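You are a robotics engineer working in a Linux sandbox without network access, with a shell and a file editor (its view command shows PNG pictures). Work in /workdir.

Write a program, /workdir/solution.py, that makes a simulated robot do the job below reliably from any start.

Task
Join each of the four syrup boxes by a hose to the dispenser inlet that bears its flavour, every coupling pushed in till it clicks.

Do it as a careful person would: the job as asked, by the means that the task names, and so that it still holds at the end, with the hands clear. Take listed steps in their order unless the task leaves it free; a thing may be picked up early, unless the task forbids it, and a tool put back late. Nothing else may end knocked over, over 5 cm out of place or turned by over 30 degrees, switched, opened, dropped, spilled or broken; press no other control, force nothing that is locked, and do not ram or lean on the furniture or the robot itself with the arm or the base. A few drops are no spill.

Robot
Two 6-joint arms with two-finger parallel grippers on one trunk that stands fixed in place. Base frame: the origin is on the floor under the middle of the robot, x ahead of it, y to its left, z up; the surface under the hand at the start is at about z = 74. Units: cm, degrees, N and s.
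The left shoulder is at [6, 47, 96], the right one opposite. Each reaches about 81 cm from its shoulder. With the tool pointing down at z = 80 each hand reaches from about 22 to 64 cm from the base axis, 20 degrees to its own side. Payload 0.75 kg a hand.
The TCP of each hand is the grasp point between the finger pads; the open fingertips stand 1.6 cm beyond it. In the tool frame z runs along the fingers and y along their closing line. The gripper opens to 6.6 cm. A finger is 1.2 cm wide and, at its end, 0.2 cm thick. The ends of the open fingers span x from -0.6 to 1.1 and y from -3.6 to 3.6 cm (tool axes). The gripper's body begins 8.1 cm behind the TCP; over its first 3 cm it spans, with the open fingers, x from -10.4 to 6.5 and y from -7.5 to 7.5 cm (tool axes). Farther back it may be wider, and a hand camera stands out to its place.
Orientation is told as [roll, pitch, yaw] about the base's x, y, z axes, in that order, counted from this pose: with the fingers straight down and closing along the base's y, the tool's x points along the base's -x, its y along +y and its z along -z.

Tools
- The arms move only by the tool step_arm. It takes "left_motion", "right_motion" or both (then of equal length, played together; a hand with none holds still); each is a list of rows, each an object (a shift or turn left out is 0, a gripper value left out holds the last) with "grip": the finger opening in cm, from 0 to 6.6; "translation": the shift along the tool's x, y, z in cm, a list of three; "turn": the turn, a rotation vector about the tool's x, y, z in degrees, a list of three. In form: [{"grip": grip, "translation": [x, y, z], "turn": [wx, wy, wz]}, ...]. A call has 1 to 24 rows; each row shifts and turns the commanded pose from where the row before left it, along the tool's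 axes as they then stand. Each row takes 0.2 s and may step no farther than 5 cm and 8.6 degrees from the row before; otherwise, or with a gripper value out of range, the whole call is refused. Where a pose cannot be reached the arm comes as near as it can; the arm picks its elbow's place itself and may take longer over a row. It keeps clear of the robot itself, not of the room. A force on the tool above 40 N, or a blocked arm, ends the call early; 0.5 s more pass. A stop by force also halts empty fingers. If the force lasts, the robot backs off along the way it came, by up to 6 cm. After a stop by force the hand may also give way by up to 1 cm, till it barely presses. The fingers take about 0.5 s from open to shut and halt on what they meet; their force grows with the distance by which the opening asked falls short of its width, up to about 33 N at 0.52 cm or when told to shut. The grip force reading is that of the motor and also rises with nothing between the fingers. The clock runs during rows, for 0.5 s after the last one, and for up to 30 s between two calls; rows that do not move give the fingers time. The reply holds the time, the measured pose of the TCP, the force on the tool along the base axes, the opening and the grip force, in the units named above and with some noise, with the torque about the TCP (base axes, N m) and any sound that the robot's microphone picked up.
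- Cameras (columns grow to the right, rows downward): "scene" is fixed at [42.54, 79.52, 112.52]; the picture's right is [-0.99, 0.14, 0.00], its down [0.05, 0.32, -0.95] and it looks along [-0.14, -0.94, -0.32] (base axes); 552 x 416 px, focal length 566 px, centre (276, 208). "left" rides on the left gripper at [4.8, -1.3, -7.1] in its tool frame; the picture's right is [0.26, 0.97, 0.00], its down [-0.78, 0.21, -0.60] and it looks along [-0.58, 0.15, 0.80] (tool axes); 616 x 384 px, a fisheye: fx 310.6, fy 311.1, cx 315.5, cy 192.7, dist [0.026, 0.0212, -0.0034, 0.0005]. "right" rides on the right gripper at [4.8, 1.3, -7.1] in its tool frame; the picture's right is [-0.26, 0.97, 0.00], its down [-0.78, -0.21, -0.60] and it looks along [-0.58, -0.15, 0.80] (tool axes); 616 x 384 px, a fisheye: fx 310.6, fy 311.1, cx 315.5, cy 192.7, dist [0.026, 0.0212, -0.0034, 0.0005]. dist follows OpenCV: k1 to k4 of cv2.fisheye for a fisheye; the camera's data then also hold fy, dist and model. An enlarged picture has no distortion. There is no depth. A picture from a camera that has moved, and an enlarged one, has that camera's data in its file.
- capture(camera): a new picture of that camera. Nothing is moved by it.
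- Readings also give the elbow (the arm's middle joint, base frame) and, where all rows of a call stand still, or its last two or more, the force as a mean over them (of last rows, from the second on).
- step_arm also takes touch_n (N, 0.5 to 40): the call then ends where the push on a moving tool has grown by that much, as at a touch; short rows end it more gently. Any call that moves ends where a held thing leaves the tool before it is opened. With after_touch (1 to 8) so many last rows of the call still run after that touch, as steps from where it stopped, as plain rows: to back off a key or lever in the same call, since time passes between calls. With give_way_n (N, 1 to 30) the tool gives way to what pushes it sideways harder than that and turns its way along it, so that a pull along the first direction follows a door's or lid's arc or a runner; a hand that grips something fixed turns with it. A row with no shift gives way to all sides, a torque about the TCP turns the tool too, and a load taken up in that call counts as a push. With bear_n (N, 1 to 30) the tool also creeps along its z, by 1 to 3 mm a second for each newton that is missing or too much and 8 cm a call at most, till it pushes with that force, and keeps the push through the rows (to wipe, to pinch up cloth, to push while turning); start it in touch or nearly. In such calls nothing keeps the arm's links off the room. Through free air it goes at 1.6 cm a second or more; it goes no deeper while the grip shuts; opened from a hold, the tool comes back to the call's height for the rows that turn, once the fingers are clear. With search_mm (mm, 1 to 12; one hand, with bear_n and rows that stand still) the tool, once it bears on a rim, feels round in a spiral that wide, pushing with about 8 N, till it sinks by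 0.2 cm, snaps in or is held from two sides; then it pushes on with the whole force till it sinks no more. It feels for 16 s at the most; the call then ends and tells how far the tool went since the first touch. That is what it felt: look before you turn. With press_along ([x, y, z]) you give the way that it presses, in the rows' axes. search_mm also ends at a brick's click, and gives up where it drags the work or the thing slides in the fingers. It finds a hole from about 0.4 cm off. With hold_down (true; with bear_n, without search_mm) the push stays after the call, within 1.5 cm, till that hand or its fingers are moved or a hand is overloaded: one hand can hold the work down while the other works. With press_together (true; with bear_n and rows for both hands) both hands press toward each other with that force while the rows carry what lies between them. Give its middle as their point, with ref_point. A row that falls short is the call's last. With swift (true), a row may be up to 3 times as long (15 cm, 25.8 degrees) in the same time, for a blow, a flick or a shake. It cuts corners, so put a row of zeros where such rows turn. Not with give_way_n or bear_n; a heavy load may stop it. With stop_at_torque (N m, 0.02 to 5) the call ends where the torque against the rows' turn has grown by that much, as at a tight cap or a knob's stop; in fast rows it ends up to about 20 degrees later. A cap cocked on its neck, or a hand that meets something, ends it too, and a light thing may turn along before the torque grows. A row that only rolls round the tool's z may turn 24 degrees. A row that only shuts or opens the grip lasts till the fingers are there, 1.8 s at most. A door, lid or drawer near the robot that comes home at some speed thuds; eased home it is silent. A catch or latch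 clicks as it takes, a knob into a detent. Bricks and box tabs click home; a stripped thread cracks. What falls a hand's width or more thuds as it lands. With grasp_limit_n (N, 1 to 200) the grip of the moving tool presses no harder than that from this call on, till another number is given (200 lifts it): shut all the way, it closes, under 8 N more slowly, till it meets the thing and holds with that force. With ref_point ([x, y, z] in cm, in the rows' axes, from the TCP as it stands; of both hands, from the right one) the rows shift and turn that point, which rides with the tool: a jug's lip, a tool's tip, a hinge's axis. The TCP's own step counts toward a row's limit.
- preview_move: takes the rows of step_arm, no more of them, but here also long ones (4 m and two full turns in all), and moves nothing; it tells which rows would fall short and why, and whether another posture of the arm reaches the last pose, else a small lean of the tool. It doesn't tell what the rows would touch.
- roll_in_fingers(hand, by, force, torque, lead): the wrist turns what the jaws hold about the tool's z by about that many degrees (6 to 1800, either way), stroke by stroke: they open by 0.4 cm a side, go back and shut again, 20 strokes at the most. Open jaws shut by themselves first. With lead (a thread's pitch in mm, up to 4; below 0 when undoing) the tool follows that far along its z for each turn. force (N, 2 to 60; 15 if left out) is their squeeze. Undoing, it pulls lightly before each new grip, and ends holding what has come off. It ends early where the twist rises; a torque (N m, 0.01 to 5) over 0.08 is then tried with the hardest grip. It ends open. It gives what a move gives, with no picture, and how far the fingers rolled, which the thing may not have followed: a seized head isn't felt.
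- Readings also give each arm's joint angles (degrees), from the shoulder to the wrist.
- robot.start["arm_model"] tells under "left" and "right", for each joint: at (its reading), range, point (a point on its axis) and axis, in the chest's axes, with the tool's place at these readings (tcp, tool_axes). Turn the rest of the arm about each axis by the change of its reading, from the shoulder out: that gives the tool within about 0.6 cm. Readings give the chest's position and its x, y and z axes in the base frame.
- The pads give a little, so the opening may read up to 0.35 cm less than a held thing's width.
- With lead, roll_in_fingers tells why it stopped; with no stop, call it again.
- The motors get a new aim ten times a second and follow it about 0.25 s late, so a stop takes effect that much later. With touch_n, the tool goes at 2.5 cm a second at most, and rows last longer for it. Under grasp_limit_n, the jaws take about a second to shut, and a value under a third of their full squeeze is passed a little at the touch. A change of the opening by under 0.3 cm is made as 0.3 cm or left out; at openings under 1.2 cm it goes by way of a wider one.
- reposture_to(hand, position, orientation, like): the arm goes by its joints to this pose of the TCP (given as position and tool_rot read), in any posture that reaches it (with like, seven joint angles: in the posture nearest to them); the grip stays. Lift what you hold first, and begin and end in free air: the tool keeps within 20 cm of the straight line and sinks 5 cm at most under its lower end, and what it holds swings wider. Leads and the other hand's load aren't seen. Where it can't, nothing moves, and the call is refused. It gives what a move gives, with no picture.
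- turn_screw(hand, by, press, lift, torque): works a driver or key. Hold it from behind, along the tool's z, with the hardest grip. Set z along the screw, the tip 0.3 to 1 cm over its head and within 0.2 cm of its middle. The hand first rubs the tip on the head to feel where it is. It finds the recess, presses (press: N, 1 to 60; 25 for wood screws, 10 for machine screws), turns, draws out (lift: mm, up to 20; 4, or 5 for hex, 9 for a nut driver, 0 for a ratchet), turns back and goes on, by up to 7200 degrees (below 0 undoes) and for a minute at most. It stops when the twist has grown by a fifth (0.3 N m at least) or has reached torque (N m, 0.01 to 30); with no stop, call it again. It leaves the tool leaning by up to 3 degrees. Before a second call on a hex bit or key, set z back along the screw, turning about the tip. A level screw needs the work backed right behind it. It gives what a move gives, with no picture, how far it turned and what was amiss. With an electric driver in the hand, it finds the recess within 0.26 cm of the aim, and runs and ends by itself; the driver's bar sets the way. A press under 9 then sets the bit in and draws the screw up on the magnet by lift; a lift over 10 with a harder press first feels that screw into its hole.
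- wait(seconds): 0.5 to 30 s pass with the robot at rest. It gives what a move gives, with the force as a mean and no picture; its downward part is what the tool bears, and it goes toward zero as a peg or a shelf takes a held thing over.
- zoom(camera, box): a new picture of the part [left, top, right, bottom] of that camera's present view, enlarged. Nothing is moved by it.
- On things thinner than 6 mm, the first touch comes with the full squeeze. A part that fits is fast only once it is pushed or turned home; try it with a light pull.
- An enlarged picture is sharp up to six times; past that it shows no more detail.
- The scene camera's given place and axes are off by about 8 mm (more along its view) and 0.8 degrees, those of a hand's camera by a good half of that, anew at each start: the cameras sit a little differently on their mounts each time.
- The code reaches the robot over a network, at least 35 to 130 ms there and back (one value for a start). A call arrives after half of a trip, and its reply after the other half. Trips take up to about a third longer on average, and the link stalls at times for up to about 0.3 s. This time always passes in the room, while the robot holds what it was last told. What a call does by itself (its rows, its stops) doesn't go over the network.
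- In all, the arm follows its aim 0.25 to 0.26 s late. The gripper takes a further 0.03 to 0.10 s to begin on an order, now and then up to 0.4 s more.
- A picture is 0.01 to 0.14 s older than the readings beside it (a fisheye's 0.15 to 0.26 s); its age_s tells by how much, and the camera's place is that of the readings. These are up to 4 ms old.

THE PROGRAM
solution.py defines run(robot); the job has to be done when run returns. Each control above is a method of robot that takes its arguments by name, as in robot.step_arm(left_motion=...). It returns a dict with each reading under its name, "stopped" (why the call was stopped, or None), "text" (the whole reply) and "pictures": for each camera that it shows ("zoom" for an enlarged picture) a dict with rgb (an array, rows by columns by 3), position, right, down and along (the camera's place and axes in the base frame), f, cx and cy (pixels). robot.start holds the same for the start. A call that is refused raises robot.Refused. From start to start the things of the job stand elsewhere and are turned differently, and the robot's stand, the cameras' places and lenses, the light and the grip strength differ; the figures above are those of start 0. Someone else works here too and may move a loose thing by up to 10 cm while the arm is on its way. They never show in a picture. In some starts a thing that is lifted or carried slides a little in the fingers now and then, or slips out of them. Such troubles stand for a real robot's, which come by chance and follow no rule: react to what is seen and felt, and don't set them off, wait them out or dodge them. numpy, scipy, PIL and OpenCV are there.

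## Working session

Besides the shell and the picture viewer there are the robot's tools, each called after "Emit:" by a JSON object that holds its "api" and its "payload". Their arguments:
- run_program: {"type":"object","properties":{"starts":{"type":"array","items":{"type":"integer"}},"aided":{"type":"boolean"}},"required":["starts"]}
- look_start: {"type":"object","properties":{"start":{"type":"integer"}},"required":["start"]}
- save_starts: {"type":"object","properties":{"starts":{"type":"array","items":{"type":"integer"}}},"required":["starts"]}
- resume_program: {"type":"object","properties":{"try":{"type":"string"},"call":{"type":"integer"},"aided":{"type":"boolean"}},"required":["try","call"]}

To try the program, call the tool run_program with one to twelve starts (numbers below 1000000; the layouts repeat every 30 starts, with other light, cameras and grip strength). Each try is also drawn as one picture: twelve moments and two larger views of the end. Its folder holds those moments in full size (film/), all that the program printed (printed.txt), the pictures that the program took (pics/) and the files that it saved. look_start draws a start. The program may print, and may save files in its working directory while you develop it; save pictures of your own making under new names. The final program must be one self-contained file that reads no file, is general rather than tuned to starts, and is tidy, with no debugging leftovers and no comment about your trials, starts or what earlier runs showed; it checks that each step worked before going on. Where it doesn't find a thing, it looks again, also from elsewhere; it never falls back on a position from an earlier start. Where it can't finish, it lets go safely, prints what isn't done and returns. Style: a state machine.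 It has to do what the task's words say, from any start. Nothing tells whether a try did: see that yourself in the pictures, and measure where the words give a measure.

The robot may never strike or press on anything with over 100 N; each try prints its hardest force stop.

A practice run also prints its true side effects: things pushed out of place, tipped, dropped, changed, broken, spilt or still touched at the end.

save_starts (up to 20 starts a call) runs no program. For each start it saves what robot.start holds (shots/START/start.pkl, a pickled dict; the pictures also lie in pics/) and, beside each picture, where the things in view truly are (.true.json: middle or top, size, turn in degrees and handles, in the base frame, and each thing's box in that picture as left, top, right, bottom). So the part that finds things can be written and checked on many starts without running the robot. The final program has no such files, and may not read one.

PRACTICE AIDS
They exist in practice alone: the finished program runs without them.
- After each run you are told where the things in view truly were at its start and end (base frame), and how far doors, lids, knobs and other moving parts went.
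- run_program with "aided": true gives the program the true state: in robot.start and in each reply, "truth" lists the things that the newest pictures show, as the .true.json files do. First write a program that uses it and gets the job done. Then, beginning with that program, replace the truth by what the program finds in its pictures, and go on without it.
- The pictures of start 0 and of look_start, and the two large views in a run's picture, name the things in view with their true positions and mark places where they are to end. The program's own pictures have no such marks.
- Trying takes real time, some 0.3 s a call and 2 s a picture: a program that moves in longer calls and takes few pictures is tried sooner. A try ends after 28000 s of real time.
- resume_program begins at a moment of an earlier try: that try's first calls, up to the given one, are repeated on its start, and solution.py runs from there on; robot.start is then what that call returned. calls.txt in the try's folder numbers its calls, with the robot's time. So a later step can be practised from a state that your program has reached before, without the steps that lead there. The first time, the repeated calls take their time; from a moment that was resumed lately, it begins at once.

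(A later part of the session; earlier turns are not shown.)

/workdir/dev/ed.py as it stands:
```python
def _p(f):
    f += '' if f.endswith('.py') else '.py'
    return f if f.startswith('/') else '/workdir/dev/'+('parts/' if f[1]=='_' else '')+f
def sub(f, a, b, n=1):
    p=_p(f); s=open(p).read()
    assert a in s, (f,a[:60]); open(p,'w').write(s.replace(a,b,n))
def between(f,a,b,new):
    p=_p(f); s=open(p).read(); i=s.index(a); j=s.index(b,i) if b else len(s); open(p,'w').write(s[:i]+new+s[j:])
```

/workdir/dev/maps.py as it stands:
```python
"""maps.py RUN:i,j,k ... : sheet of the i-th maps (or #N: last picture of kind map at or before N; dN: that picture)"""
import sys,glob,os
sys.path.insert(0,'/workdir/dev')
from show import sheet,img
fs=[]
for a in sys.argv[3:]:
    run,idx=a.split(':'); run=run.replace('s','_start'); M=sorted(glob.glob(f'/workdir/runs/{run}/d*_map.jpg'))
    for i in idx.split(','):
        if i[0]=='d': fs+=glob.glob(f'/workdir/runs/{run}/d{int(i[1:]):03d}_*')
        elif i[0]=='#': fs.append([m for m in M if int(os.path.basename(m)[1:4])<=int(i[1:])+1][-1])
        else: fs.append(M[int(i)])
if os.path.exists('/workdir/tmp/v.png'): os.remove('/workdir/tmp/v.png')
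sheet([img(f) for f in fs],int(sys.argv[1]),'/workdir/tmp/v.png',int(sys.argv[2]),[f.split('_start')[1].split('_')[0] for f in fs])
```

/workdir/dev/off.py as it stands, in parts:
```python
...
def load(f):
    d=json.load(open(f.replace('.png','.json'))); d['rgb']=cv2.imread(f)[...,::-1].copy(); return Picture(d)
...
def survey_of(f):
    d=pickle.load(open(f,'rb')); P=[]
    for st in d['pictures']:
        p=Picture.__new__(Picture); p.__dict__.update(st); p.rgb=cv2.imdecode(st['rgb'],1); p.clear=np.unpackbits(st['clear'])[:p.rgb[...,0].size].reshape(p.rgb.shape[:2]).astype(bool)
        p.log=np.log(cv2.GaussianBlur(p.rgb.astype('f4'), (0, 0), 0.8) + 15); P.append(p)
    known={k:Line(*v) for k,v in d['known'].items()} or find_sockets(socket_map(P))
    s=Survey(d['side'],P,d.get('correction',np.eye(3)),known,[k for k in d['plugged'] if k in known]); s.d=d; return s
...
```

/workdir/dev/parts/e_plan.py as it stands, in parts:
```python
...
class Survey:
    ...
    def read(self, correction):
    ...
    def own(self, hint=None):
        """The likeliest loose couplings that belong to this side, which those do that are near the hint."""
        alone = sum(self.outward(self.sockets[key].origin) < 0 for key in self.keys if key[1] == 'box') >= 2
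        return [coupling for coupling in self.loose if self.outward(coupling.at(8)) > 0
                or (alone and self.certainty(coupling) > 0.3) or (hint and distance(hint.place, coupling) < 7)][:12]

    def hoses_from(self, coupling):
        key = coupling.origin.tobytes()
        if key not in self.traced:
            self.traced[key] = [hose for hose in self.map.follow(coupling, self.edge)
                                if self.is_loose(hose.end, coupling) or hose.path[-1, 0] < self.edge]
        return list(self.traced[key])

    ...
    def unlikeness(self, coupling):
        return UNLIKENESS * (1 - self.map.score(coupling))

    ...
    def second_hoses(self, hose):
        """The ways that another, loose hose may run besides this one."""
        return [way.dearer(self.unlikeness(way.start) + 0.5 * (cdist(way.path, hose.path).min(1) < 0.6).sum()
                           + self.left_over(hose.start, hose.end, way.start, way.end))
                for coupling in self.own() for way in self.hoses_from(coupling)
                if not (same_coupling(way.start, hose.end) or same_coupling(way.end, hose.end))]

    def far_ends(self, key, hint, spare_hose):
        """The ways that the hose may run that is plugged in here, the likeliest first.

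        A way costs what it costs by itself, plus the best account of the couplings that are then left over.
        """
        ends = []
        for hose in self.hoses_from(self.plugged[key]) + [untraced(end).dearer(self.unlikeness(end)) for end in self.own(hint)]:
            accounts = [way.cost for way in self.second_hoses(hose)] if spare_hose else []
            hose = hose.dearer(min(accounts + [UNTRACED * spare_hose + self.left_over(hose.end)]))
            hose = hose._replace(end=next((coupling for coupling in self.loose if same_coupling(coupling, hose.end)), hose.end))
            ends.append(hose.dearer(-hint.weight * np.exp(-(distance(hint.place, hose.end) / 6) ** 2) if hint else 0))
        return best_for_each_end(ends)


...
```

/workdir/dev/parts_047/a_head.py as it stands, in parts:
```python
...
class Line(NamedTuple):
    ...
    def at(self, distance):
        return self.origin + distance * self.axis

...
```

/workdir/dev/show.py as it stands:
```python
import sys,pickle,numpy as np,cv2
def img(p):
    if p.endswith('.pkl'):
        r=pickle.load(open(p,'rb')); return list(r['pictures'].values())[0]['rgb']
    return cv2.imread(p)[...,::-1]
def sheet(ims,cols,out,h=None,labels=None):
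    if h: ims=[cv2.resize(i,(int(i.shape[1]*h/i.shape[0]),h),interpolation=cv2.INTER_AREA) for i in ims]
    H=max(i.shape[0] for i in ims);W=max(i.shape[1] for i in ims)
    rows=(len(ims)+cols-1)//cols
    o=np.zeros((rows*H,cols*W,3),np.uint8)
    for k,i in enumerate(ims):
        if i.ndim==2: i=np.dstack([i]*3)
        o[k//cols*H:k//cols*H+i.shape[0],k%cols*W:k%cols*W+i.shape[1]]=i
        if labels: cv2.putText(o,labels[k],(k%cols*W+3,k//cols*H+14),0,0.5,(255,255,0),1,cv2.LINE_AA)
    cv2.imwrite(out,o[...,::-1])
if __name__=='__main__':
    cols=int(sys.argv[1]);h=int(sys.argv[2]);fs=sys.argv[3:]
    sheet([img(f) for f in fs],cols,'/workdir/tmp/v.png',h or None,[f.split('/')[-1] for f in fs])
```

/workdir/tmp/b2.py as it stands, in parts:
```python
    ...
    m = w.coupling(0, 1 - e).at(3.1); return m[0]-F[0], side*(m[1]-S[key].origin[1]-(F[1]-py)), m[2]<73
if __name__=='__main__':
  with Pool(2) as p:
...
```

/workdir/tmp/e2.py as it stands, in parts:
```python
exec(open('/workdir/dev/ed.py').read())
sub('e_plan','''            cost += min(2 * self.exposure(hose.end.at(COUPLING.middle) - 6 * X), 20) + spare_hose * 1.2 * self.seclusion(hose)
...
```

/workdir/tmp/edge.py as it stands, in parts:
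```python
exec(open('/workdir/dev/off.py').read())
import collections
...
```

View /workdir/tmp/v.png

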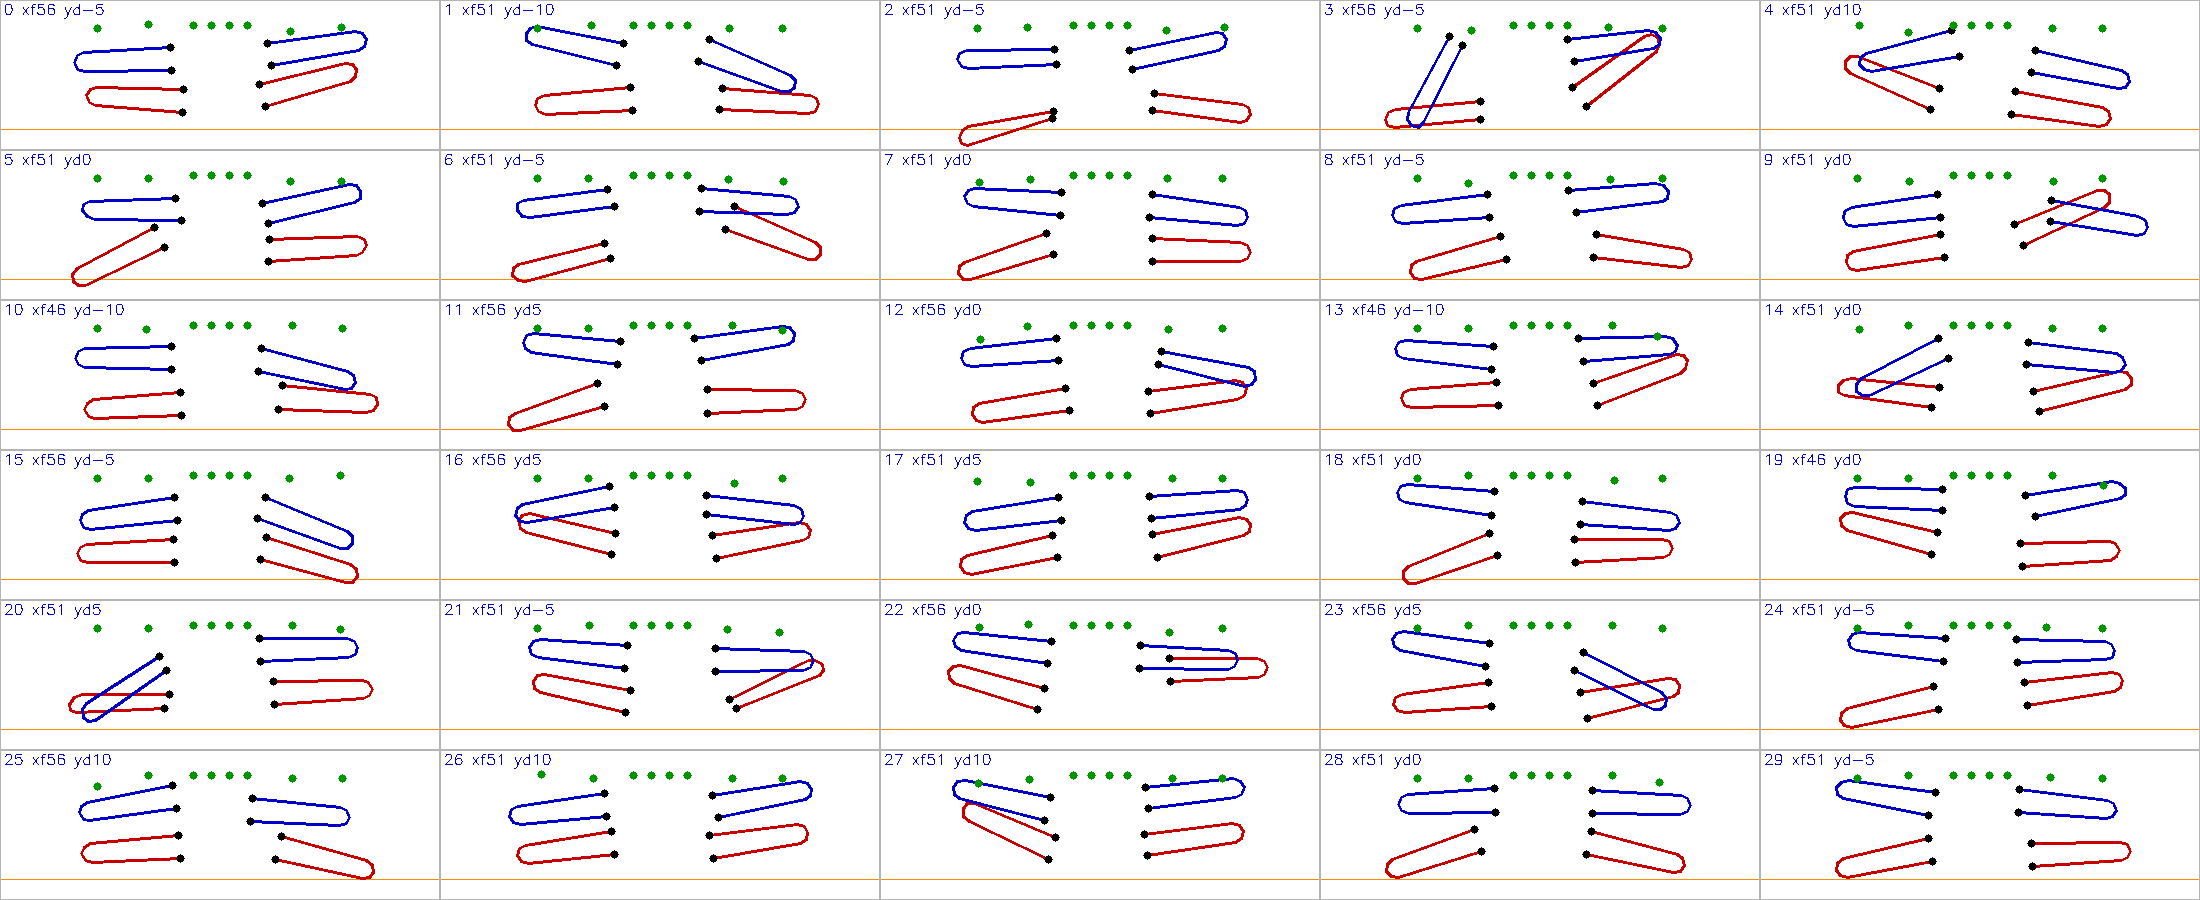

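```bash
cd /workdir; export OMP_NUM_THREADS=1 OPENBLAS_NUM_THREADS=1; cp -r dev/parts dev/parts_048; grep -h "survey s" runs/048_start40/log.txt | tr '\n' ' '; echo; grep -h "survey s" runs/048_start44/log.txt | tr '\n' ' '; python3 dev/maps.py 3 400 048s40:#131 048s44:#129,#135,#141 048s62:0 048s49:#29; cat dev/ev.py | head -60
```

```text
  survey s003 #3   survey s008 #8   survey s013 #13   survey s033 #33   survey s053 #53   survey s058 #58   survey s076 #76   survey s081 #81   survey s086 #86   survey s091 #91   survey s111 #111   survey s131 #131   survey s136 #136   survey s137 #137   survey s147 #147   survey s152 #152   survey s157 #157   survey s162 #162   survey s167 #167   survey s172 #172   survey s177 #177   survey s182 #182   survey s187 #187   survey s192 #192   survey s194 #194 
  survey s003 #3   survey s008 #8   survey s027 #27   survey s046 #46   survey s051 #51   survey s071 #71   survey s076 #76   survey s081 #81   survey s086 #86   survey s110 #110   survey s129 #129   survey s134 #134   survey s139 #139   survey s140 #140   survey s141 #141   survey s146 #146   survey s147 #147   survey s148 #148   survey s149 #149   survey s150 #150   survey s151 #151   survey s152 #152   survey s153 #153   survey s155 #155 """Plays strategies on my hose model."""
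exec(open('/workdir/dev/hs.py').read())
from multiprocessing import Pool
from collections import Counter
note = lambda *a: None
LAY = {}
CROSS = {(1,-1),(3,1),(3,-1),(4,1),(6,-1),(9,-1),(10,-1),(12,-1),(13,-1),(14,1),(14,-1),(16,1),(16,-1),(19,1),(20,1),(21,-1),(22,-1),(23,-1),(27,1)}

def dense(P, k=4): return np.array([np.interp(np.arange(0, len(P) - .99, 1 / k), np.arange(len(P)), c) for c in P.T]).T

class TrueMap(HoseMap):
    def __init__(self, w):
        self.low, self.height = np.array([w.xf - 42, w.yd - 62]), 74.7; im = np.zeros((620, 270), 'u1')
        px = lambda p: np.round((np.asarray(p)[..., :2] - self.low) / self.CELL * 8 - 4).astype('i4')
        for i in range(w.count):
            cv2.polylines(im, [px(w.nodes(i))], False, 255, 4, 8, 3)
            for e in (0, 1):
                c = w.coupling(i, e); cv2.line(im, px(c.at(0.3)), px(c.at(5.7)), 255, 4, 8, 3)
                l = axes_along(unit(c.axis * LEVEL + 1e-6))[1] * 0.8
                cv2.fillConvexPoly(im, px(np.array([c.at(1.5) + l, c.at(4.7) + l, c.at(4.7) - l, c.at(1.5) - l])), 255, 8, 3)
        self.white = cv2.GaussianBlur(im.astype('f4') / 255, (0, 0), 0.7)
        self.room = self.CELL * ndimage.distance_transform_edt(self.white < 0.6).astype('f4')

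def true_survey(w, side):
    s = Survey.__new__(Survey); s.__dict__.update(fake_survey(w).__dict__); s.side = side; s.map = TrueMap(w); return s

def state(w, i, e):
    c = w.coupling(i, e); m = c.at(3.1)
    if m[2] < 73.5 or m[0] < w.edge: return 'fell'
    if m[2] > 77.2 or abs(c.axis[2]) > 0.33: return 'tilted'
    body = c.at(np.arange(1.5, 4.8, 0.5)[:, None])
    for j in range(w.count):
        P = dense(w.nodes(j), 6)
        if j == i: P = P[12:] if e == 0 else P[:-12]
        P = np.vstack([P] + [w.coupling(j, f).at(np.arange(0, 5.7, .5)[:, None]) for f in (0, 1) if (j, f) != (i, e)])
        P = P[P[:, 2] > m[2] + 0.4]
        if len(P) and cdist(P[:, :2], body[:, :2]).min() < 0.9: return 'covered'
    return 'open'

def crossings(w):
    A, B = dense(w.nodes(0), 2), dense(w.nodes(1), 2); out = []
    for a, b in zip(A, A[1:]):
        for c, d in zip(B, B[1:]):
            if abs(a - c)[:2].max() > 4: continue
            t, u = np.linalg.solve(np.c_[(b - a)[:2], (c - d)[:2]] + 1e-9 * np.eye(2), (c - a)[:2])
            if 0 <= t < 1 and 0 <= u < 1: out.append((a + t * (b - a), (a + t * (b - a) - c - u * (d - c))[2]))
    return sorted(out, key=lambda o: abs(o[0][1] - w.yd))

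def level(c): return lying(c.at(3.1), unit(c.axis * LEVEL + 1e-9))

class Play:
    def __init__(self, st, side, seed, both=False):
        if st not in LAY: LAY[st] = layout(st), arms_of(st), {}
        (S, H), self.arms, self.ways = LAY[st]; rng = self.rng = np.random.default_rng([st, side + 1, seed]); self.side, self.name = side, f'{st}{"L" if side > 0 else "R"}{seed}'
        self.w = w = World(S, 2, dict(Lg=rng.uniform(13, 19), mc=rng.uniform(15, 40), mu=rng.uniform(0.3, 0.8), muh=rng.uniform(0.6, 1.0)))
        for i, (a, b, bend) in enumerate(H[side]):
            j = rng.normal(0, 0.5, 3) * (seed > 0)
            w.place(i, a + j, b + j, bend + rng.normal(0, 1, 3) * (seed > 0), (rng.uniform(-3, 3), 0), lift=0.2)
        self.kind = seed % 4; C = crossings(w)
        if len(C) == 2:
```

View /workdir/tmp/v.png

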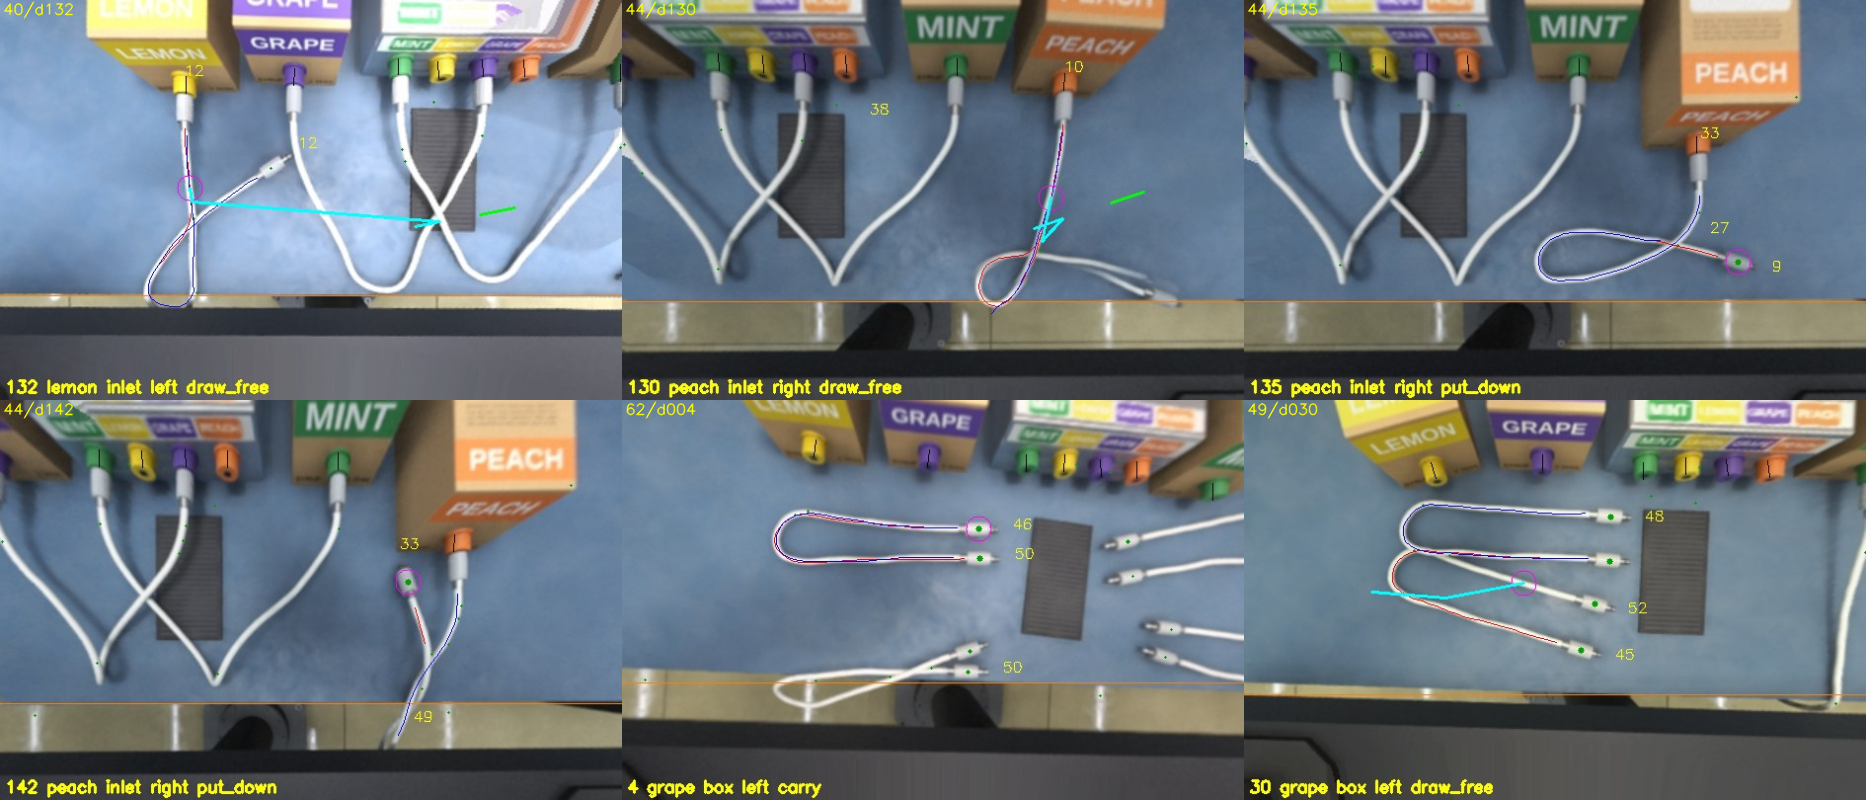

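```bash
cd /workdir; export OMP_NUM_THREADS=1 OPENBLAS_NUM_THREADS=1; for r in 029 039 043 044 045 047 048; do echo $r $(ls runs/${r}_*/s*.pkl 2>/dev/null | wc -l); done; df -h /workdir | tail -1
cat > dev/tr.py <<'E'
"""tr.py NAME [runs]: scores far_ends / pairs on saved surveys against the truth"""
exec(open('/workdir/dev/off.py').read())
from multiprocessing import Pool
note=lambda *a:None
def one(f):
    try:
        d=pickle.load(open(f,'rb')); H=d.get('truth'); t=d.get('target')
        if not H or not t or t in d['plugged']: return None
        s=survey_of(f); side=s.side
        anchor=next((k for k in s.keys if k[0]==t[0]),None)
        mid=s.dispenser[1]; side_of={k[0]:np.sign(l.origin[1]-mid) for k,l in s.sockets.items() if k[1]=='box'}
        if side_of[t[0]]!=side: return None
        begun={k[0] for k in s.keys}|{t[0]}; spare=any(v==side and k not in begun for k,v in side_of.items())
        flat=lambda a,b:np.linalg.norm((a-b)[:2])
        if anchor:
            p=s.plugged[anchor].at(2.85); h=min(H,key=lambda h:min([np.linalg.norm(c-p) for c in h]+[99]))
            if len(h)!=2: return None
            F=max(h,key=lambda c:np.linalg.norm(c-p))
            if F[2]<74: return None
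            E=s.far_ends(anchor,None,spare); ok=[flat(e.end.at(2.85),F)<4 for e in E]
            g=min([e.cost for e,o in zip(E,ok) if o]+[99]); b=min([e.cost for e,o in zip(E,ok) if not o]+[99])
            return f,'far',b-g
        if not spare or not hasattr(s,'loose_pairs'): return None
        L=[h for h in H if len(h)==2 and all(74<c[2]<77.5 for c in h) and side*(np.mean(h,0)[1]-mid)>0]
        if len(L)!=2: return None
        def right(h): return any(max(flat(h.start.at(2.85),a),flat(h.end.at(2.85),b))<3.2 for t in L for a,b in (t,t[::-1]))
        E=s.loose_pairs(); ok=[right(a) and right(b) for _,a,b in E]
        g=min([e[0] for e,o in zip(E,ok) if o]+[99]); b=min([e[0] for e,o in zip(E,ok) if not o]+[99])
        return f,'pair',b-g
    except Exception as e: return f,'err '+repr(e)[:60],0
if __name__=='__main__':
    name=sys.argv[1]
    if len(sys.argv)>2 and sys.argv[2].endswith('.pkl'): fs=[r[0] for r in pickle.load(open('/workdir/tmp/'+sys.argv[2],'rb')) if r[2]<float(sys.argv[3]) and (len(sys.argv)<5 or r[1]==sys.argv[4])]
    else: fs=sorted(f for r in sys.argv[2:] for f in glob.glob(f'/workdir/runs/{r}*/s*.pkl'))
    with Pool(2) as P: R=[r for r in P.map(one,fs,4) if r]
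    pickle.dump(R,open(f'/workdir/tmp/{name}.pkl','wb'))
    for kind in sorted({r[1] for r in R}):
        m=np.array([r[2] for r in R if r[1]==kind]); print(kind,len(m),'wrong',(m<=0).sum(),'<4',(m<4).sum(),'<8',(m<8).sum())
        print('  ',' '.join(f"{r[0].split('/')[-2].replace('_start','s')}:{int(r[0][-7:-4])}({r[2]:.0f})" for r in R if r[1]==kind and r[2]<3))
E
python3 - <<'E'
exec(open('/workdir/dev/ed.py').read())
sub('e_plan','''    def far_ends(self''','''    def loose_pairs(self):
        """The ways that two loose hoses may run, the likeliest first: their cost, the rear hose and the front one."""
        pairs = [(hose.cost + self.unlikeness(hose.start) + other.cost, *sorted((hose, other), key=self.seclusion))
                 for coupling in self.own() for hose in self.hoses_from(coupling) for other in self.second_hoses(hose)]
        return sorted(pairs, key=lambda pair: pair[0])

    def far_ends(self''')
E
time timeout 570 python3 dev/tr.py t0 047 048
```

```text
029 173
039 122
043 184
044 117
045 215
047 120
048 184
/dev/vda        252G   14G   69G  17% /
real	0m1.846s
user	0m0.617s
sys	0m0.326s
```

```bash
cd /workdir; python3 - <<'E'
import glob,pickle,collections
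c=collections.Counter()
for d in sorted(glob.glob('runs/0[2-4]*')):
    fs=sorted(glob.glob(d+'/s*.pkl'))
    if fs:
        x=pickle.load(open(fs[0],'rb')); c[d[5:8],bool(x.get('truth')),'target' in x]+=len(fs)
print(c)
E
ls runs/048_start40 | grep -v "^[dsl][0-9]"; grep -c . runs/048_start40/printed.txt; grep judge runs/048_start40/log.txt | head -3
```

```text
Counter({('037', True, True): 225, ('045', False, True): 215, ('043', False, True): 184, ('048', False, True): 184, ('029', True, True): 173, ('039', True, True): 122, ('047', False, True): 120, ('044', False, True): 117, ('027', False, False): 96, ('030', True, True): 39, ('046', False, True): 36, ('038', True, True): 24, ('031', True, True): 6, ('032', True, True): 6, ('033', False, True): 6, ('034', False, True): 6, ('035', False, True): 5, ('036', False, True): 5, ('042', False, True): 1})
calls.txt
film
film.png
log.txt
pics
printed.txt
solution.py
5
  judge  #3
  judge  #8
  judge  #13
```

```bash
cd /workdir; export OMP_NUM_THREADS=1 OPENBLAS_NUM_THREADS=1; time timeout 575 python3 dev/tr.py t0 029 037 039 030
```

```text
real	9m35.020s
user	0m0.470s
sys	0m0.082s
```

```bash
cd /workdir; export OMP_NUM_THREADS=1 OPENBLAS_NUM_THREADS=1; pkill -f dev/tr.py; cat > tmp/tm.py <<'E'
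exec(open('/workdir/dev/tr.py').read().split("if __name__")[0])
for f in sorted(glob.glob('/workdir/runs/039_start0/s*.pkl'))[:6]:
    t=time.time(); print(one(f), time.time()-t)
E
timeout 200 python3 tmp/tm.py; free -m
```

```text
('/workdir/runs/039_start0/s003.pkl', 'pair', np.float64(27.6993922053967)) 3.7676210403442383
('/workdir/runs/039_start0/s022.pkl', 'far', np.float64(17.950909365360722)) 3.6948697566986084
('/workdir/runs/039_start0/s027.pkl', 'far', np.float64(26.684448861357943)) 4.526776075363159
None 1.0028982162475586
None 1.1005642414093018
None 0.9716982841491699
               total        used        free      shared  buff/cache   available
Mem:            3984         498        2761          13        1004        3486
Swap:              0           0           0
```

```bash
cd /workdir; export OMP_NUM_THREADS=1 OPENBLAS_NUM_THREADS=1; (nohup python3 dev/tr.py t0 029 037 039 030 > tmp/t0.log 2>&1 &) ; sleep 5; sed -n 1,200p dev/sim.py | head -150
```

```text
"""Runs the real state machine on my own hose model, with drawn maps.  sim.py NAME cases... [k=v]"""
exec(open('/workdir/dev/ev.py').read())
import traceback, shutil
OPT = dict(slip=0.02, trouble=1, rounds=30)
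R = None
def note(*a): R.log.append(' '.join(fmt(x) for x in a))

class Shot:
    def __init__(self, eye):
        w = R.w; self.eye, self.axes = eye, np.eye(3)
        self.hoses = [(w.nodes(i), w.coupling(i, 0), w.coupling(i, 1)) for i in range(w.count)]
    def ray(self, p): return -UP

def smooth(P):
    from scipy.interpolate import CubicSpline
    return CubicSpline(np.arange(len(P)), P)(np.arange(0, len(P) - .99, 1 / 4))

def draw_map(self, pictures, low, high, height):
    self.low, self.height = np.array(low[:2]), height; shot, w = pictures[-1], R.w; eye = shot.eye
    size = ((np.array(high[:2]) - self.low) / self.CELL).astype(int); self.points = self.point(np.indices(size).T + 0.5); K = 2
    im = np.full((size[1] * K, size[0] * K, 3), (140, 130, 90), 'u1')
    grow = lambda p: (eye[2] - height) / np.maximum(eye[2] - np.asarray(p)[..., 2:], 5)
    px = lambda p: np.round((((eye + (np.asarray(p) - eye) * grow(p))[..., :2] - self.low) / self.CELL * K - 0.5) * 8).astype('i4')
    def poly(P, col): cv2.fillConvexPoly(im, px(np.array(P)), col, cv2.LINE_AA, 3)
    def bar(a, b, r, col):
        A, B = px(a).astype(float), px(b).astype(float); d = B - A; n = np.array([-d[1], d[0]]) / (np.hypot(*d) + 1e-6); s = r * grow(a)[0] / self.CELL * K * 8
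        if np.hypot(*d) < 0.8 * np.linalg.norm(a - b) / self.CELL * K * 8: cv2.circle(im, A.astype('i4'), int(0.8 * s), col, -1, cv2.LINE_AA, 3)
        d = d / (np.hypot(*d) + 1e-6) * 5
        cv2.fillConvexPoly(im, np.array([A + n * s - d, B + n * s + d, B - n * s + d, A - n * s - d]).astype('i4'), col, cv2.LINE_AA, 3)
    segs = []
    for P, *C in shot.hoses:
        P = smooth(P); segs += [((a[2] + b[2]) / 2, a, b, 0.4, 235) for a, b in zip(P, P[1:])]
        for c in C: segs += [(c.at(3)[2], c.at(0), c.at(1.5), 0.33, 125), (c.at(3)[2] + .01, c.at(1.55), c.at(4.65), 0.9, 200), (c.at(3)[2], c.at(4.7), c.at(5.7), 0.5, 165)]
    segs.sort(key=lambda s: s[0])
    def paint(S):
        for z, a, b, r, g in S: bar(a, b, r, (int(g * .8),) * 3); bar(a, b, r - 0.13, (g,) * 3)
    paint([s for s in segs if 40 < s[0] < 74])
    poly([(w.edge, w.yd - 62, 74), (w.edge, w.yd + 62, 74), (99, w.yd + 62, 74), (99, w.yd - 62, 74)], (95, 122, 150))
    poly([(w.xf + x, w.yd + y, 74.4) for x, y in ((-20.3, -4.5), (-20.3, 4.5), (-3.3, 4.5), (-3.3, -4.5))], (70, 70, 72))
    for (fl, kind), l in w.sockets.items():
        s = axes_along(l.axis)[1] * (5.5 if kind == 'box' else 4); b = l.at(2.2) * LEVEL
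        poly([b + s + 74 * UP, b - s + 74 * UP, b - s + 86 * UP + 20 * l.axis, b + s + 86 * UP + 20 * l.axis], (175, 140, 90) if kind == 'box' else (110, 130, 150))
    paint([s for s in segs if s[0] >= 74])
    for (fl, kind), l in w.sockets.items(): bar(l.origin, l.at(2.2), 1.25, dict(lemon=(200, 170, 20), grape=(90, 50, 150), mint=(30, 130, 70), peach=(220, 110, 40))[fl])
    poly([(-30, -99, 89.5), (-30, 99, 89.5), (14.5, 99, 89.5), (14.5, -99, 89.5)], (35, 35, 35))
    im = cv2.GaussianBlur(cv2.resize(im, None, fx=1 / K, fy=1 / K, interpolation=cv2.INTER_AREA).astype('f4'), (0, 0), 0.6)
    im += R.noise.normal(0, 2, im.shape[:2])[..., None]
    self.clear = np.abs(self.points[..., 1] - eye[1] + 5 * np.sign(w.yd - eye[1])) < 37 if len(pictures) > 1 else np.ones(size[::-1], bool)
    self.log = np.log(np.clip(im, 0, 255) + 15).astype('f4')
Map.__init__ = draw_map; HoseMap.BEAM = 1200
def join_views(p): pass
def socket_map(p): return None
def find_sockets(a): return dict(R.w.sockets)
def track_sockets(a, known): return dict(R.w.sockets), set(known)
Arm.calibrate_camera = lambda self: None
Arm.picture = lambda self: Shot(self.pose.to_base(self.camera))
Arm.close_up = lambda self, o, *a: o
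Survey.amend = lambda *a: None

def others(i, e):
    w = R.w; P = []
    for j in range(w.count):
        Q = dense(w.nodes(j), 8); P.append(Q if j != i else Q[24:] if e == 0 else Q[:-24])
        P += [w.coupling(j, f).at(np.arange(0, 5.7, .4)[:, None]) for f in (0, 1) if (j, f) != (i, e)]
    return np.vstack(P)

def see_coupling(arm, guess, roughly):
    w = R.w; d, i, e = min((distance(w.coupling(i, e), guess) + 9 * (w.coupling(i, e).axis @ guess.axis < 0.85), i, e) for i in range(w.count) for e in (0, 1))
    c = w.coupling(i, e); body = c.at(np.arange(1, 5.3, 0.4)[:, None]); P = others(i, e); P = P[P[:, 2] > c.at(3)[2] + 0.3]
    hidden = (cdist(body[:, :2], P[:, :2]).min(1) < 0.6).mean() if len(P) else 0
    if d > 2.8 or not 74 < c.at(3.1)[2] < 77.2 or not -0.35 < c.axis[2] < 0.5 or hidden > 0.3:
        note('  not seen', d, c.at(3.1)[2], c.axis[2], hidden); raise Covered('the coupling does not lie open where it was')
    return c
def see_held(arm, picture, held): return R.w.coupling(*R.key).to_tool(arm.pose) if R.key else held
def search_socket(arm, overview, flavour, guess): return min(R.w.sockets.values(), key=lambda s: np.linalg.norm(s.origin - guess.origin))
class Plugging:
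    def __init__(self, arm, held, socket, flavour, roll):
        self.arm, self.socket, self.pose = arm, socket, lambda gap: plugging_pose(held, socket, gap, roll); front = self.pose(4.5)
        arm.travel(front.shifted(front.axes @ [0, -1.2 * arm.side, 0] + 0.7 * UP), step=3)
    inside = False
    def rehearse(self): pass
    def line_up(self): pass
    def press_home(self):
        self.arm.follow([self.pose(2.4), self.pose(0.1)], step=2); w = R.w; key = next(k for k, s in w.sockets.items() if np.linalg.norm(s.origin - self.socket.origin) < 1)
        f = w.frame(*R.key); w.set(*R.key, f.shifted(1.5 * self.socket.axis)); w.plugged[key] = R.key; R.key = None; w.run(0.4); return True

class Robot:
    class Refused(Exception): pass
    def __init__(self, st, seed):
        self.start = pickle.load(open(f'/workdir/shots/{st}/start.pkl', 'rb')); S, H = layout(st); rng = self.rng = np.random.default_rng([st, seed]); self.noise = np.random.default_rng(1)
        self.w = w = World(S, 4, dict(Lg=rng.uniform(14, 19), mc=rng.uniform(10, 25), mu=rng.uniform(0.5, 0.9), muh=rng.uniform(0.6, 1.0)))
        self.name, self.log, self.ims, self.events, self.key, self.t, self.limit = f'{st}.{seed}', [], [], [], None, 0, 200
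        for i, (a, b, bend) in enumerate(H[1] + H[-1]):
            j = rng.normal(0, 0.5, 3) * (seed > 0); j[0] = max(j[0], w.edge + 1.5 - min(a[0], b[0]), w.edge + 3 - bend[0]); w.place(i, a + j, b + j, bend + j + rng.normal(0, 0.7, 3) * (seed > 0), (rng.uniform(-3, 3), 0), lift=0.2)
        slow = False
        for k in (0, 2):
            C = crossings(types.SimpleNamespace(nodes=lambda i: w.nodes(i + k), yd=w.yd))
            if len(C) == 2:
                (p1, p2), want = [c[0] for c in C], [(1, 1), (1, -1), (-1, 1), (-1, -1)][(seed + k) % 4]; slow = True
                for i, sg in ((k, 1), (k + 1, -1)):
                    adr = w.m.jnt_qposadr[w.m.body(f'h{i}_0').jntadr[0]]; q = w.d.qpos[adr:adr + 7]; mid = (p1 + p2) / 2; L = np.linalg.norm((p2 - p1)[:2])
                    T = turn(np.cross(unit((p2 - p1) * LEVEL), UP) * sg * (want[1] - want[0]) * 0.45 / max(L, 4))
                    q[:3] = (mid + T @ (q[:3] * 100 - mid) + UP * (sg * (want[0] + want[1]) * 0.25 + 0.5 + 22 * abs(T[2, :2]).max())) / 100
                    q[3:] = quat(T @ Rotation.from_quat(q[[4, 5, 6, 3]]).as_matrix())
                mujoco.mj_forward(w.m, w.d)
        for _ in range(1200 * slow): mujoco.mj_step(w.m, w.d); w.d.qvel *= 0.7
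        w.settle()
        self.pose = {n: Arm(self, n).pose for n in ('left', 'right')}; self.opening = dict(left=6.6, right=6.6); self.user = None; self.tension = 0
        self.slippery = OPT['trouble'] and rng.random() < 0.2; self.meddle = rng.integers(0, 9) if OPT['trouble'] and rng.random() < 0.3 else -1
    def event(self, e): self.events.append(e); note('EVENT', e)
    def reply(self, stopped=None, force=np.zeros(3)):
        r = dict(self.start, stopped=stopped, text=stopped or '', time=self.t)
        for n, p in self.pose.items():
            r[n + '_position'] = p.position; r[n + '_tool_rot'] = Rotation.from_matrix(p.axes @ HAND_DOWN).as_euler('xyz', degrees=True)
            r[n + '_opening'] = self.opening[n]; r[n + '_force'] = force; r[n + '_grasp_force'] = min(self.limit, 33) + 2 * self.tension
        return r
    def reposture_to(self, hand, position, orientation, like): return self.reply()
    def wait(self, seconds): return self.reply()
    def capture(self, camera): return self.reply()
    def parts(self):
        """Points, radii and names of all that is round."""
        w = self.w; P, r, N_ = [], [], []
        for i in range(w.count):
            Q = dense(w.nodes(i), 10); P += list(Q); r += [0.4] * len(Q); N_ += [(i, min(k // 10, N - 1), 1) for k in range(len(Q))]
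            for e in (0, 1):
                s = np.arange(0, 5.7, .25); P += list(w.coupling(i, e).at(s[:, None])); r += list(np.where((s > 1.5) & (s < 4.7), .9, .45)); N_ += [(i, e, 0)] * len(s)
        return np.array(P), np.array(r), np.array(N_)
    def shut(self, n):
        P, r, names = self.parts(); h = self.pose[n]; L = h.to_tool(P); w = self.w
        inside = (abs(L[:, 0] - 0.3) < 0.55 + 0.5 * r) & (abs(L[:, 1]) < self.opening[n] / 2) & (L[:, 2] < 1.67) & (L[:, 2] > -2.5)
        if not inside.any(): self.opening[n] = 0; return
        groups = {}
        for k in np.flatnonzero(inside):
            i, j, hose = names[k]; g = (i, j // 3 if hose else j, hose); g = next((o for o in groups if o[0] == i and abs(L[groups[o][0], 1] - L[k, 1]) < 0.7 and abs(L[groups[o][0], 2] - L[k, 2]) < 1.2), g)
            groups.setdefault(g, []).append(k)
        G = sorted((max(v, key=lambda k: (r[k], -abs(L[k, 0] - 0.3))) for v in groups.values()), key=lambda k: (-r[k], L[k, 2])); k = G[0]
        self.opening[n] = 2 * sum(r[o] for o in G if abs(L[o, 2] - L[k, 2]) < 0.7 * (r[o] + r[k])) - 0.08
        i, j, hose = names[k]; self.user = n; self.lifted = 0
        if len(G) > 1: note('  gripped', len(G))
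        if hose: w.grab_hose(i, j, h); self.key = w.key; self.hose = i
        elif (i, j) in w.plugged.values(): self.event('took a plug')
        else:
            f, c = w.frame(i, j), w.coupling(i, j); w.set(i, j, f); w.d.eq_active[2 * i + j] = 1; self.key = w.key = i, j; w.hand = h; self.hose = None
            a = c.axis @ h.axes; a = h.axes @ unit(a * [1, 0, 1]); m = c.at(3.1); m = m - (h.to_tool(m)[1]) * h.axes[:, 1]
            w.rel = Pose(h.to_tool(f.position), h.axes.T @ f.axes); w.rel2 = Pose(h.to_tool(m - 3.1 * a), h.axes.T @ turn_between(c.axis, a) @ f.axes)
    def drop(self):
        if self.key: self.w.key = self.key; self.w.release()
        self.key, self.tension = None, 0
    def move_a_hose(self):
        w, rng = self.w, self.rng; free = [i for i in range(w.count) if not any(k[0] == i for k in w.plugged.values())]
```

```bash
cd /workdir; grep -A32 "squeeze.*#133" runs/048_start44/log.txt | awk '{printf "%s/%s/%s  ", $2,$3,$4}'; echo; grep -A22 "squeeze.*#135" runs/048_start40/log.txt | awk '{printf "%s/%s/%s  ", $2,$3,$4}'; echo; echo; python3 - <<'E'
import glob,re,numpy as np
for d in sorted(glob.glob('/workdir/runs/04[78]*')):
    L=open(d+'/log.txt').read().split('\n'); out=[]
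    for i,l in enumerate(L):
        if l.startswith('  squeeze'):
            s0,o0=map(float,l.split()[1:3]); rows=[]
            for m in L[i+1:]:
                if not m.startswith('   down'): break
                rows.append(list(map(float,m.split()[1:4])))
            r=np.array(rows); out.append(f"{l.split('#')[1]}:{r[:,0].max()-s0:.0f},{r[:,1].min():.0f},{o0:.2f}{r[:,2].max()-o0:+.2f}")
    print(d[-11:],' '.join(out[:9]))
E
```

```text
5.40/0.37/#133  5.60/-13.56/0.37  5.40/-15.47/0.37  5.70/-13.29/0.37  4.80/-15.64/0.37  5.30/-2.36/0.37  5.00/-5.85/0.37  5.70/-4.48/0.37  4.10/-6.32/0.41  4.70/-7.01/0.41  4.00/-8.14/0.41  3.70/-8.49/0.41  4.00/-9.58/0.41  4.60/-9.43/0.41  4.40/-11.05/0.41  3.60/-11.35/0.41  4.10/-12.51/0.41  3.90/-11.69/0.37  3.40/-12.85/0.41  3.60/-12.96/0.41  3.60/-13.90/0.41  4.20/-14.58/0.41  3.30/8.95/0.41  2.80/4.32/0.37  3.30/-2.50/0.37  3.90/-4.49/0.37  4.80/-3.62/0.41  4.00/-3.33/0.41  3.60/-4.63/0.37  release/#133/  look/#133/  s134/#134/  choose/#134/  
5.50/0.32/#135  5.60/-0.75/0.32  5.40/-13.62/0.34  3.40/-13.17/0.35  4.20/-5.84/0.34  4.50/-8.91/0.36  4.70/-7.28/0.37  5.30/-8.70/0.37  5.30/-11.43/0.38  5.40/-13.70/0.58  4.60/-14.13/0.61  4.00/-14.91/0.68  5.00/-14.91/0.77  5.20/-14.32/0.78  3.90/-15.37/0.86  3.00/-12.41/0.92  5.50/-19.09/1.13  draw_free/the/hose  release/#135/  look/#135/  s136/#136/  {('lemon',/'box')}/#136  look/#136/  

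047_start32 7:0,-5,0.70+0.00 33:1,-5,0.63+0.00
047_start34 7:0,-6,0.59+0.00 101:0,-5,0.62+0.00
047_start35 7:-0,-6,0.71+0.00 34:1,-4,0.61+0.00 128:1,-6,0.65+0.00 176:0,-7,0.68+0.00
047_start37 7:1,-5,0.62+0.00 39:0,-4,0.60+0.02 104:0,-6,0.66+0.00 109:1,-5,0.68+0.00 114:0,-6,0.70+0.00 119:1,-6,0.68+0.02 124:1,-7,0.68+0.04 129:1,-6,0.64+0.00 134:-0,-5,0.62+0.00
047_start41 7:0,-6,0.70+0.00 34:1,-5,0.70+0.00 129:1,-6,0.64+0.00 176:0,-8,0.70+0.00
047_start45 7:0,-4,0.68+0.00 32:1,-4,0.68+0.00 141:1,-12,0.68+0.00
048_start40 7:1,-5,0.62+0.00 80:0,-5,0.61+0.00 90:0,-5,0.60+0.10 135:0,-19,0.32+0.81 156:1,-11,0.64+0.02
048_start43 7:0,-5,0.62+0.00 32:0,-6,0.65+0.00 84:1,-16,0.62+0.03 133:0,-13,0.62+0.00 138:0,-9,0.49-0.03
048_start44 7:0,-5,0.65+0.00 75:1,-5,0.65+0.00 80:0,-5,0.61+0.00 133:0,-16,0.37+0.04
048_start46 12:0,-5,0.65+0.00 57:0,-5,0.65+0.00 62:1,-9,0.63+0.00 67:1,-8,0.63+0.02 98:1,-4,0.60+0.00 108:1,-7,0.69+0.00 155:1,-8,0.63+0.00 160:1,-14,0.70+0.02 220:1,-7,0.61+0.00
048_start49 7:1,-6,0.63+0.00 33:1,-6,0.59+0.00 38:2,-4,0.66+0.00
048_start50 7:0,-5,0.62+0.00 144:0,-5,0.59+0.00 149:0,-7,0.66+0.00 154:0,-6,0.66+0.00 237:1,-17,0.70+0.00
048_start52 7:1,-5,0.61+0.00 35:1,-7,0.61+0.02 74:1,-5,0.61+0.00 84:0,-4,0.61+0.00 205:1,-7,0.68+0.00
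048_start62 34:1,-6,0.61+0.00 80:1,-6,0.61+0.00
```

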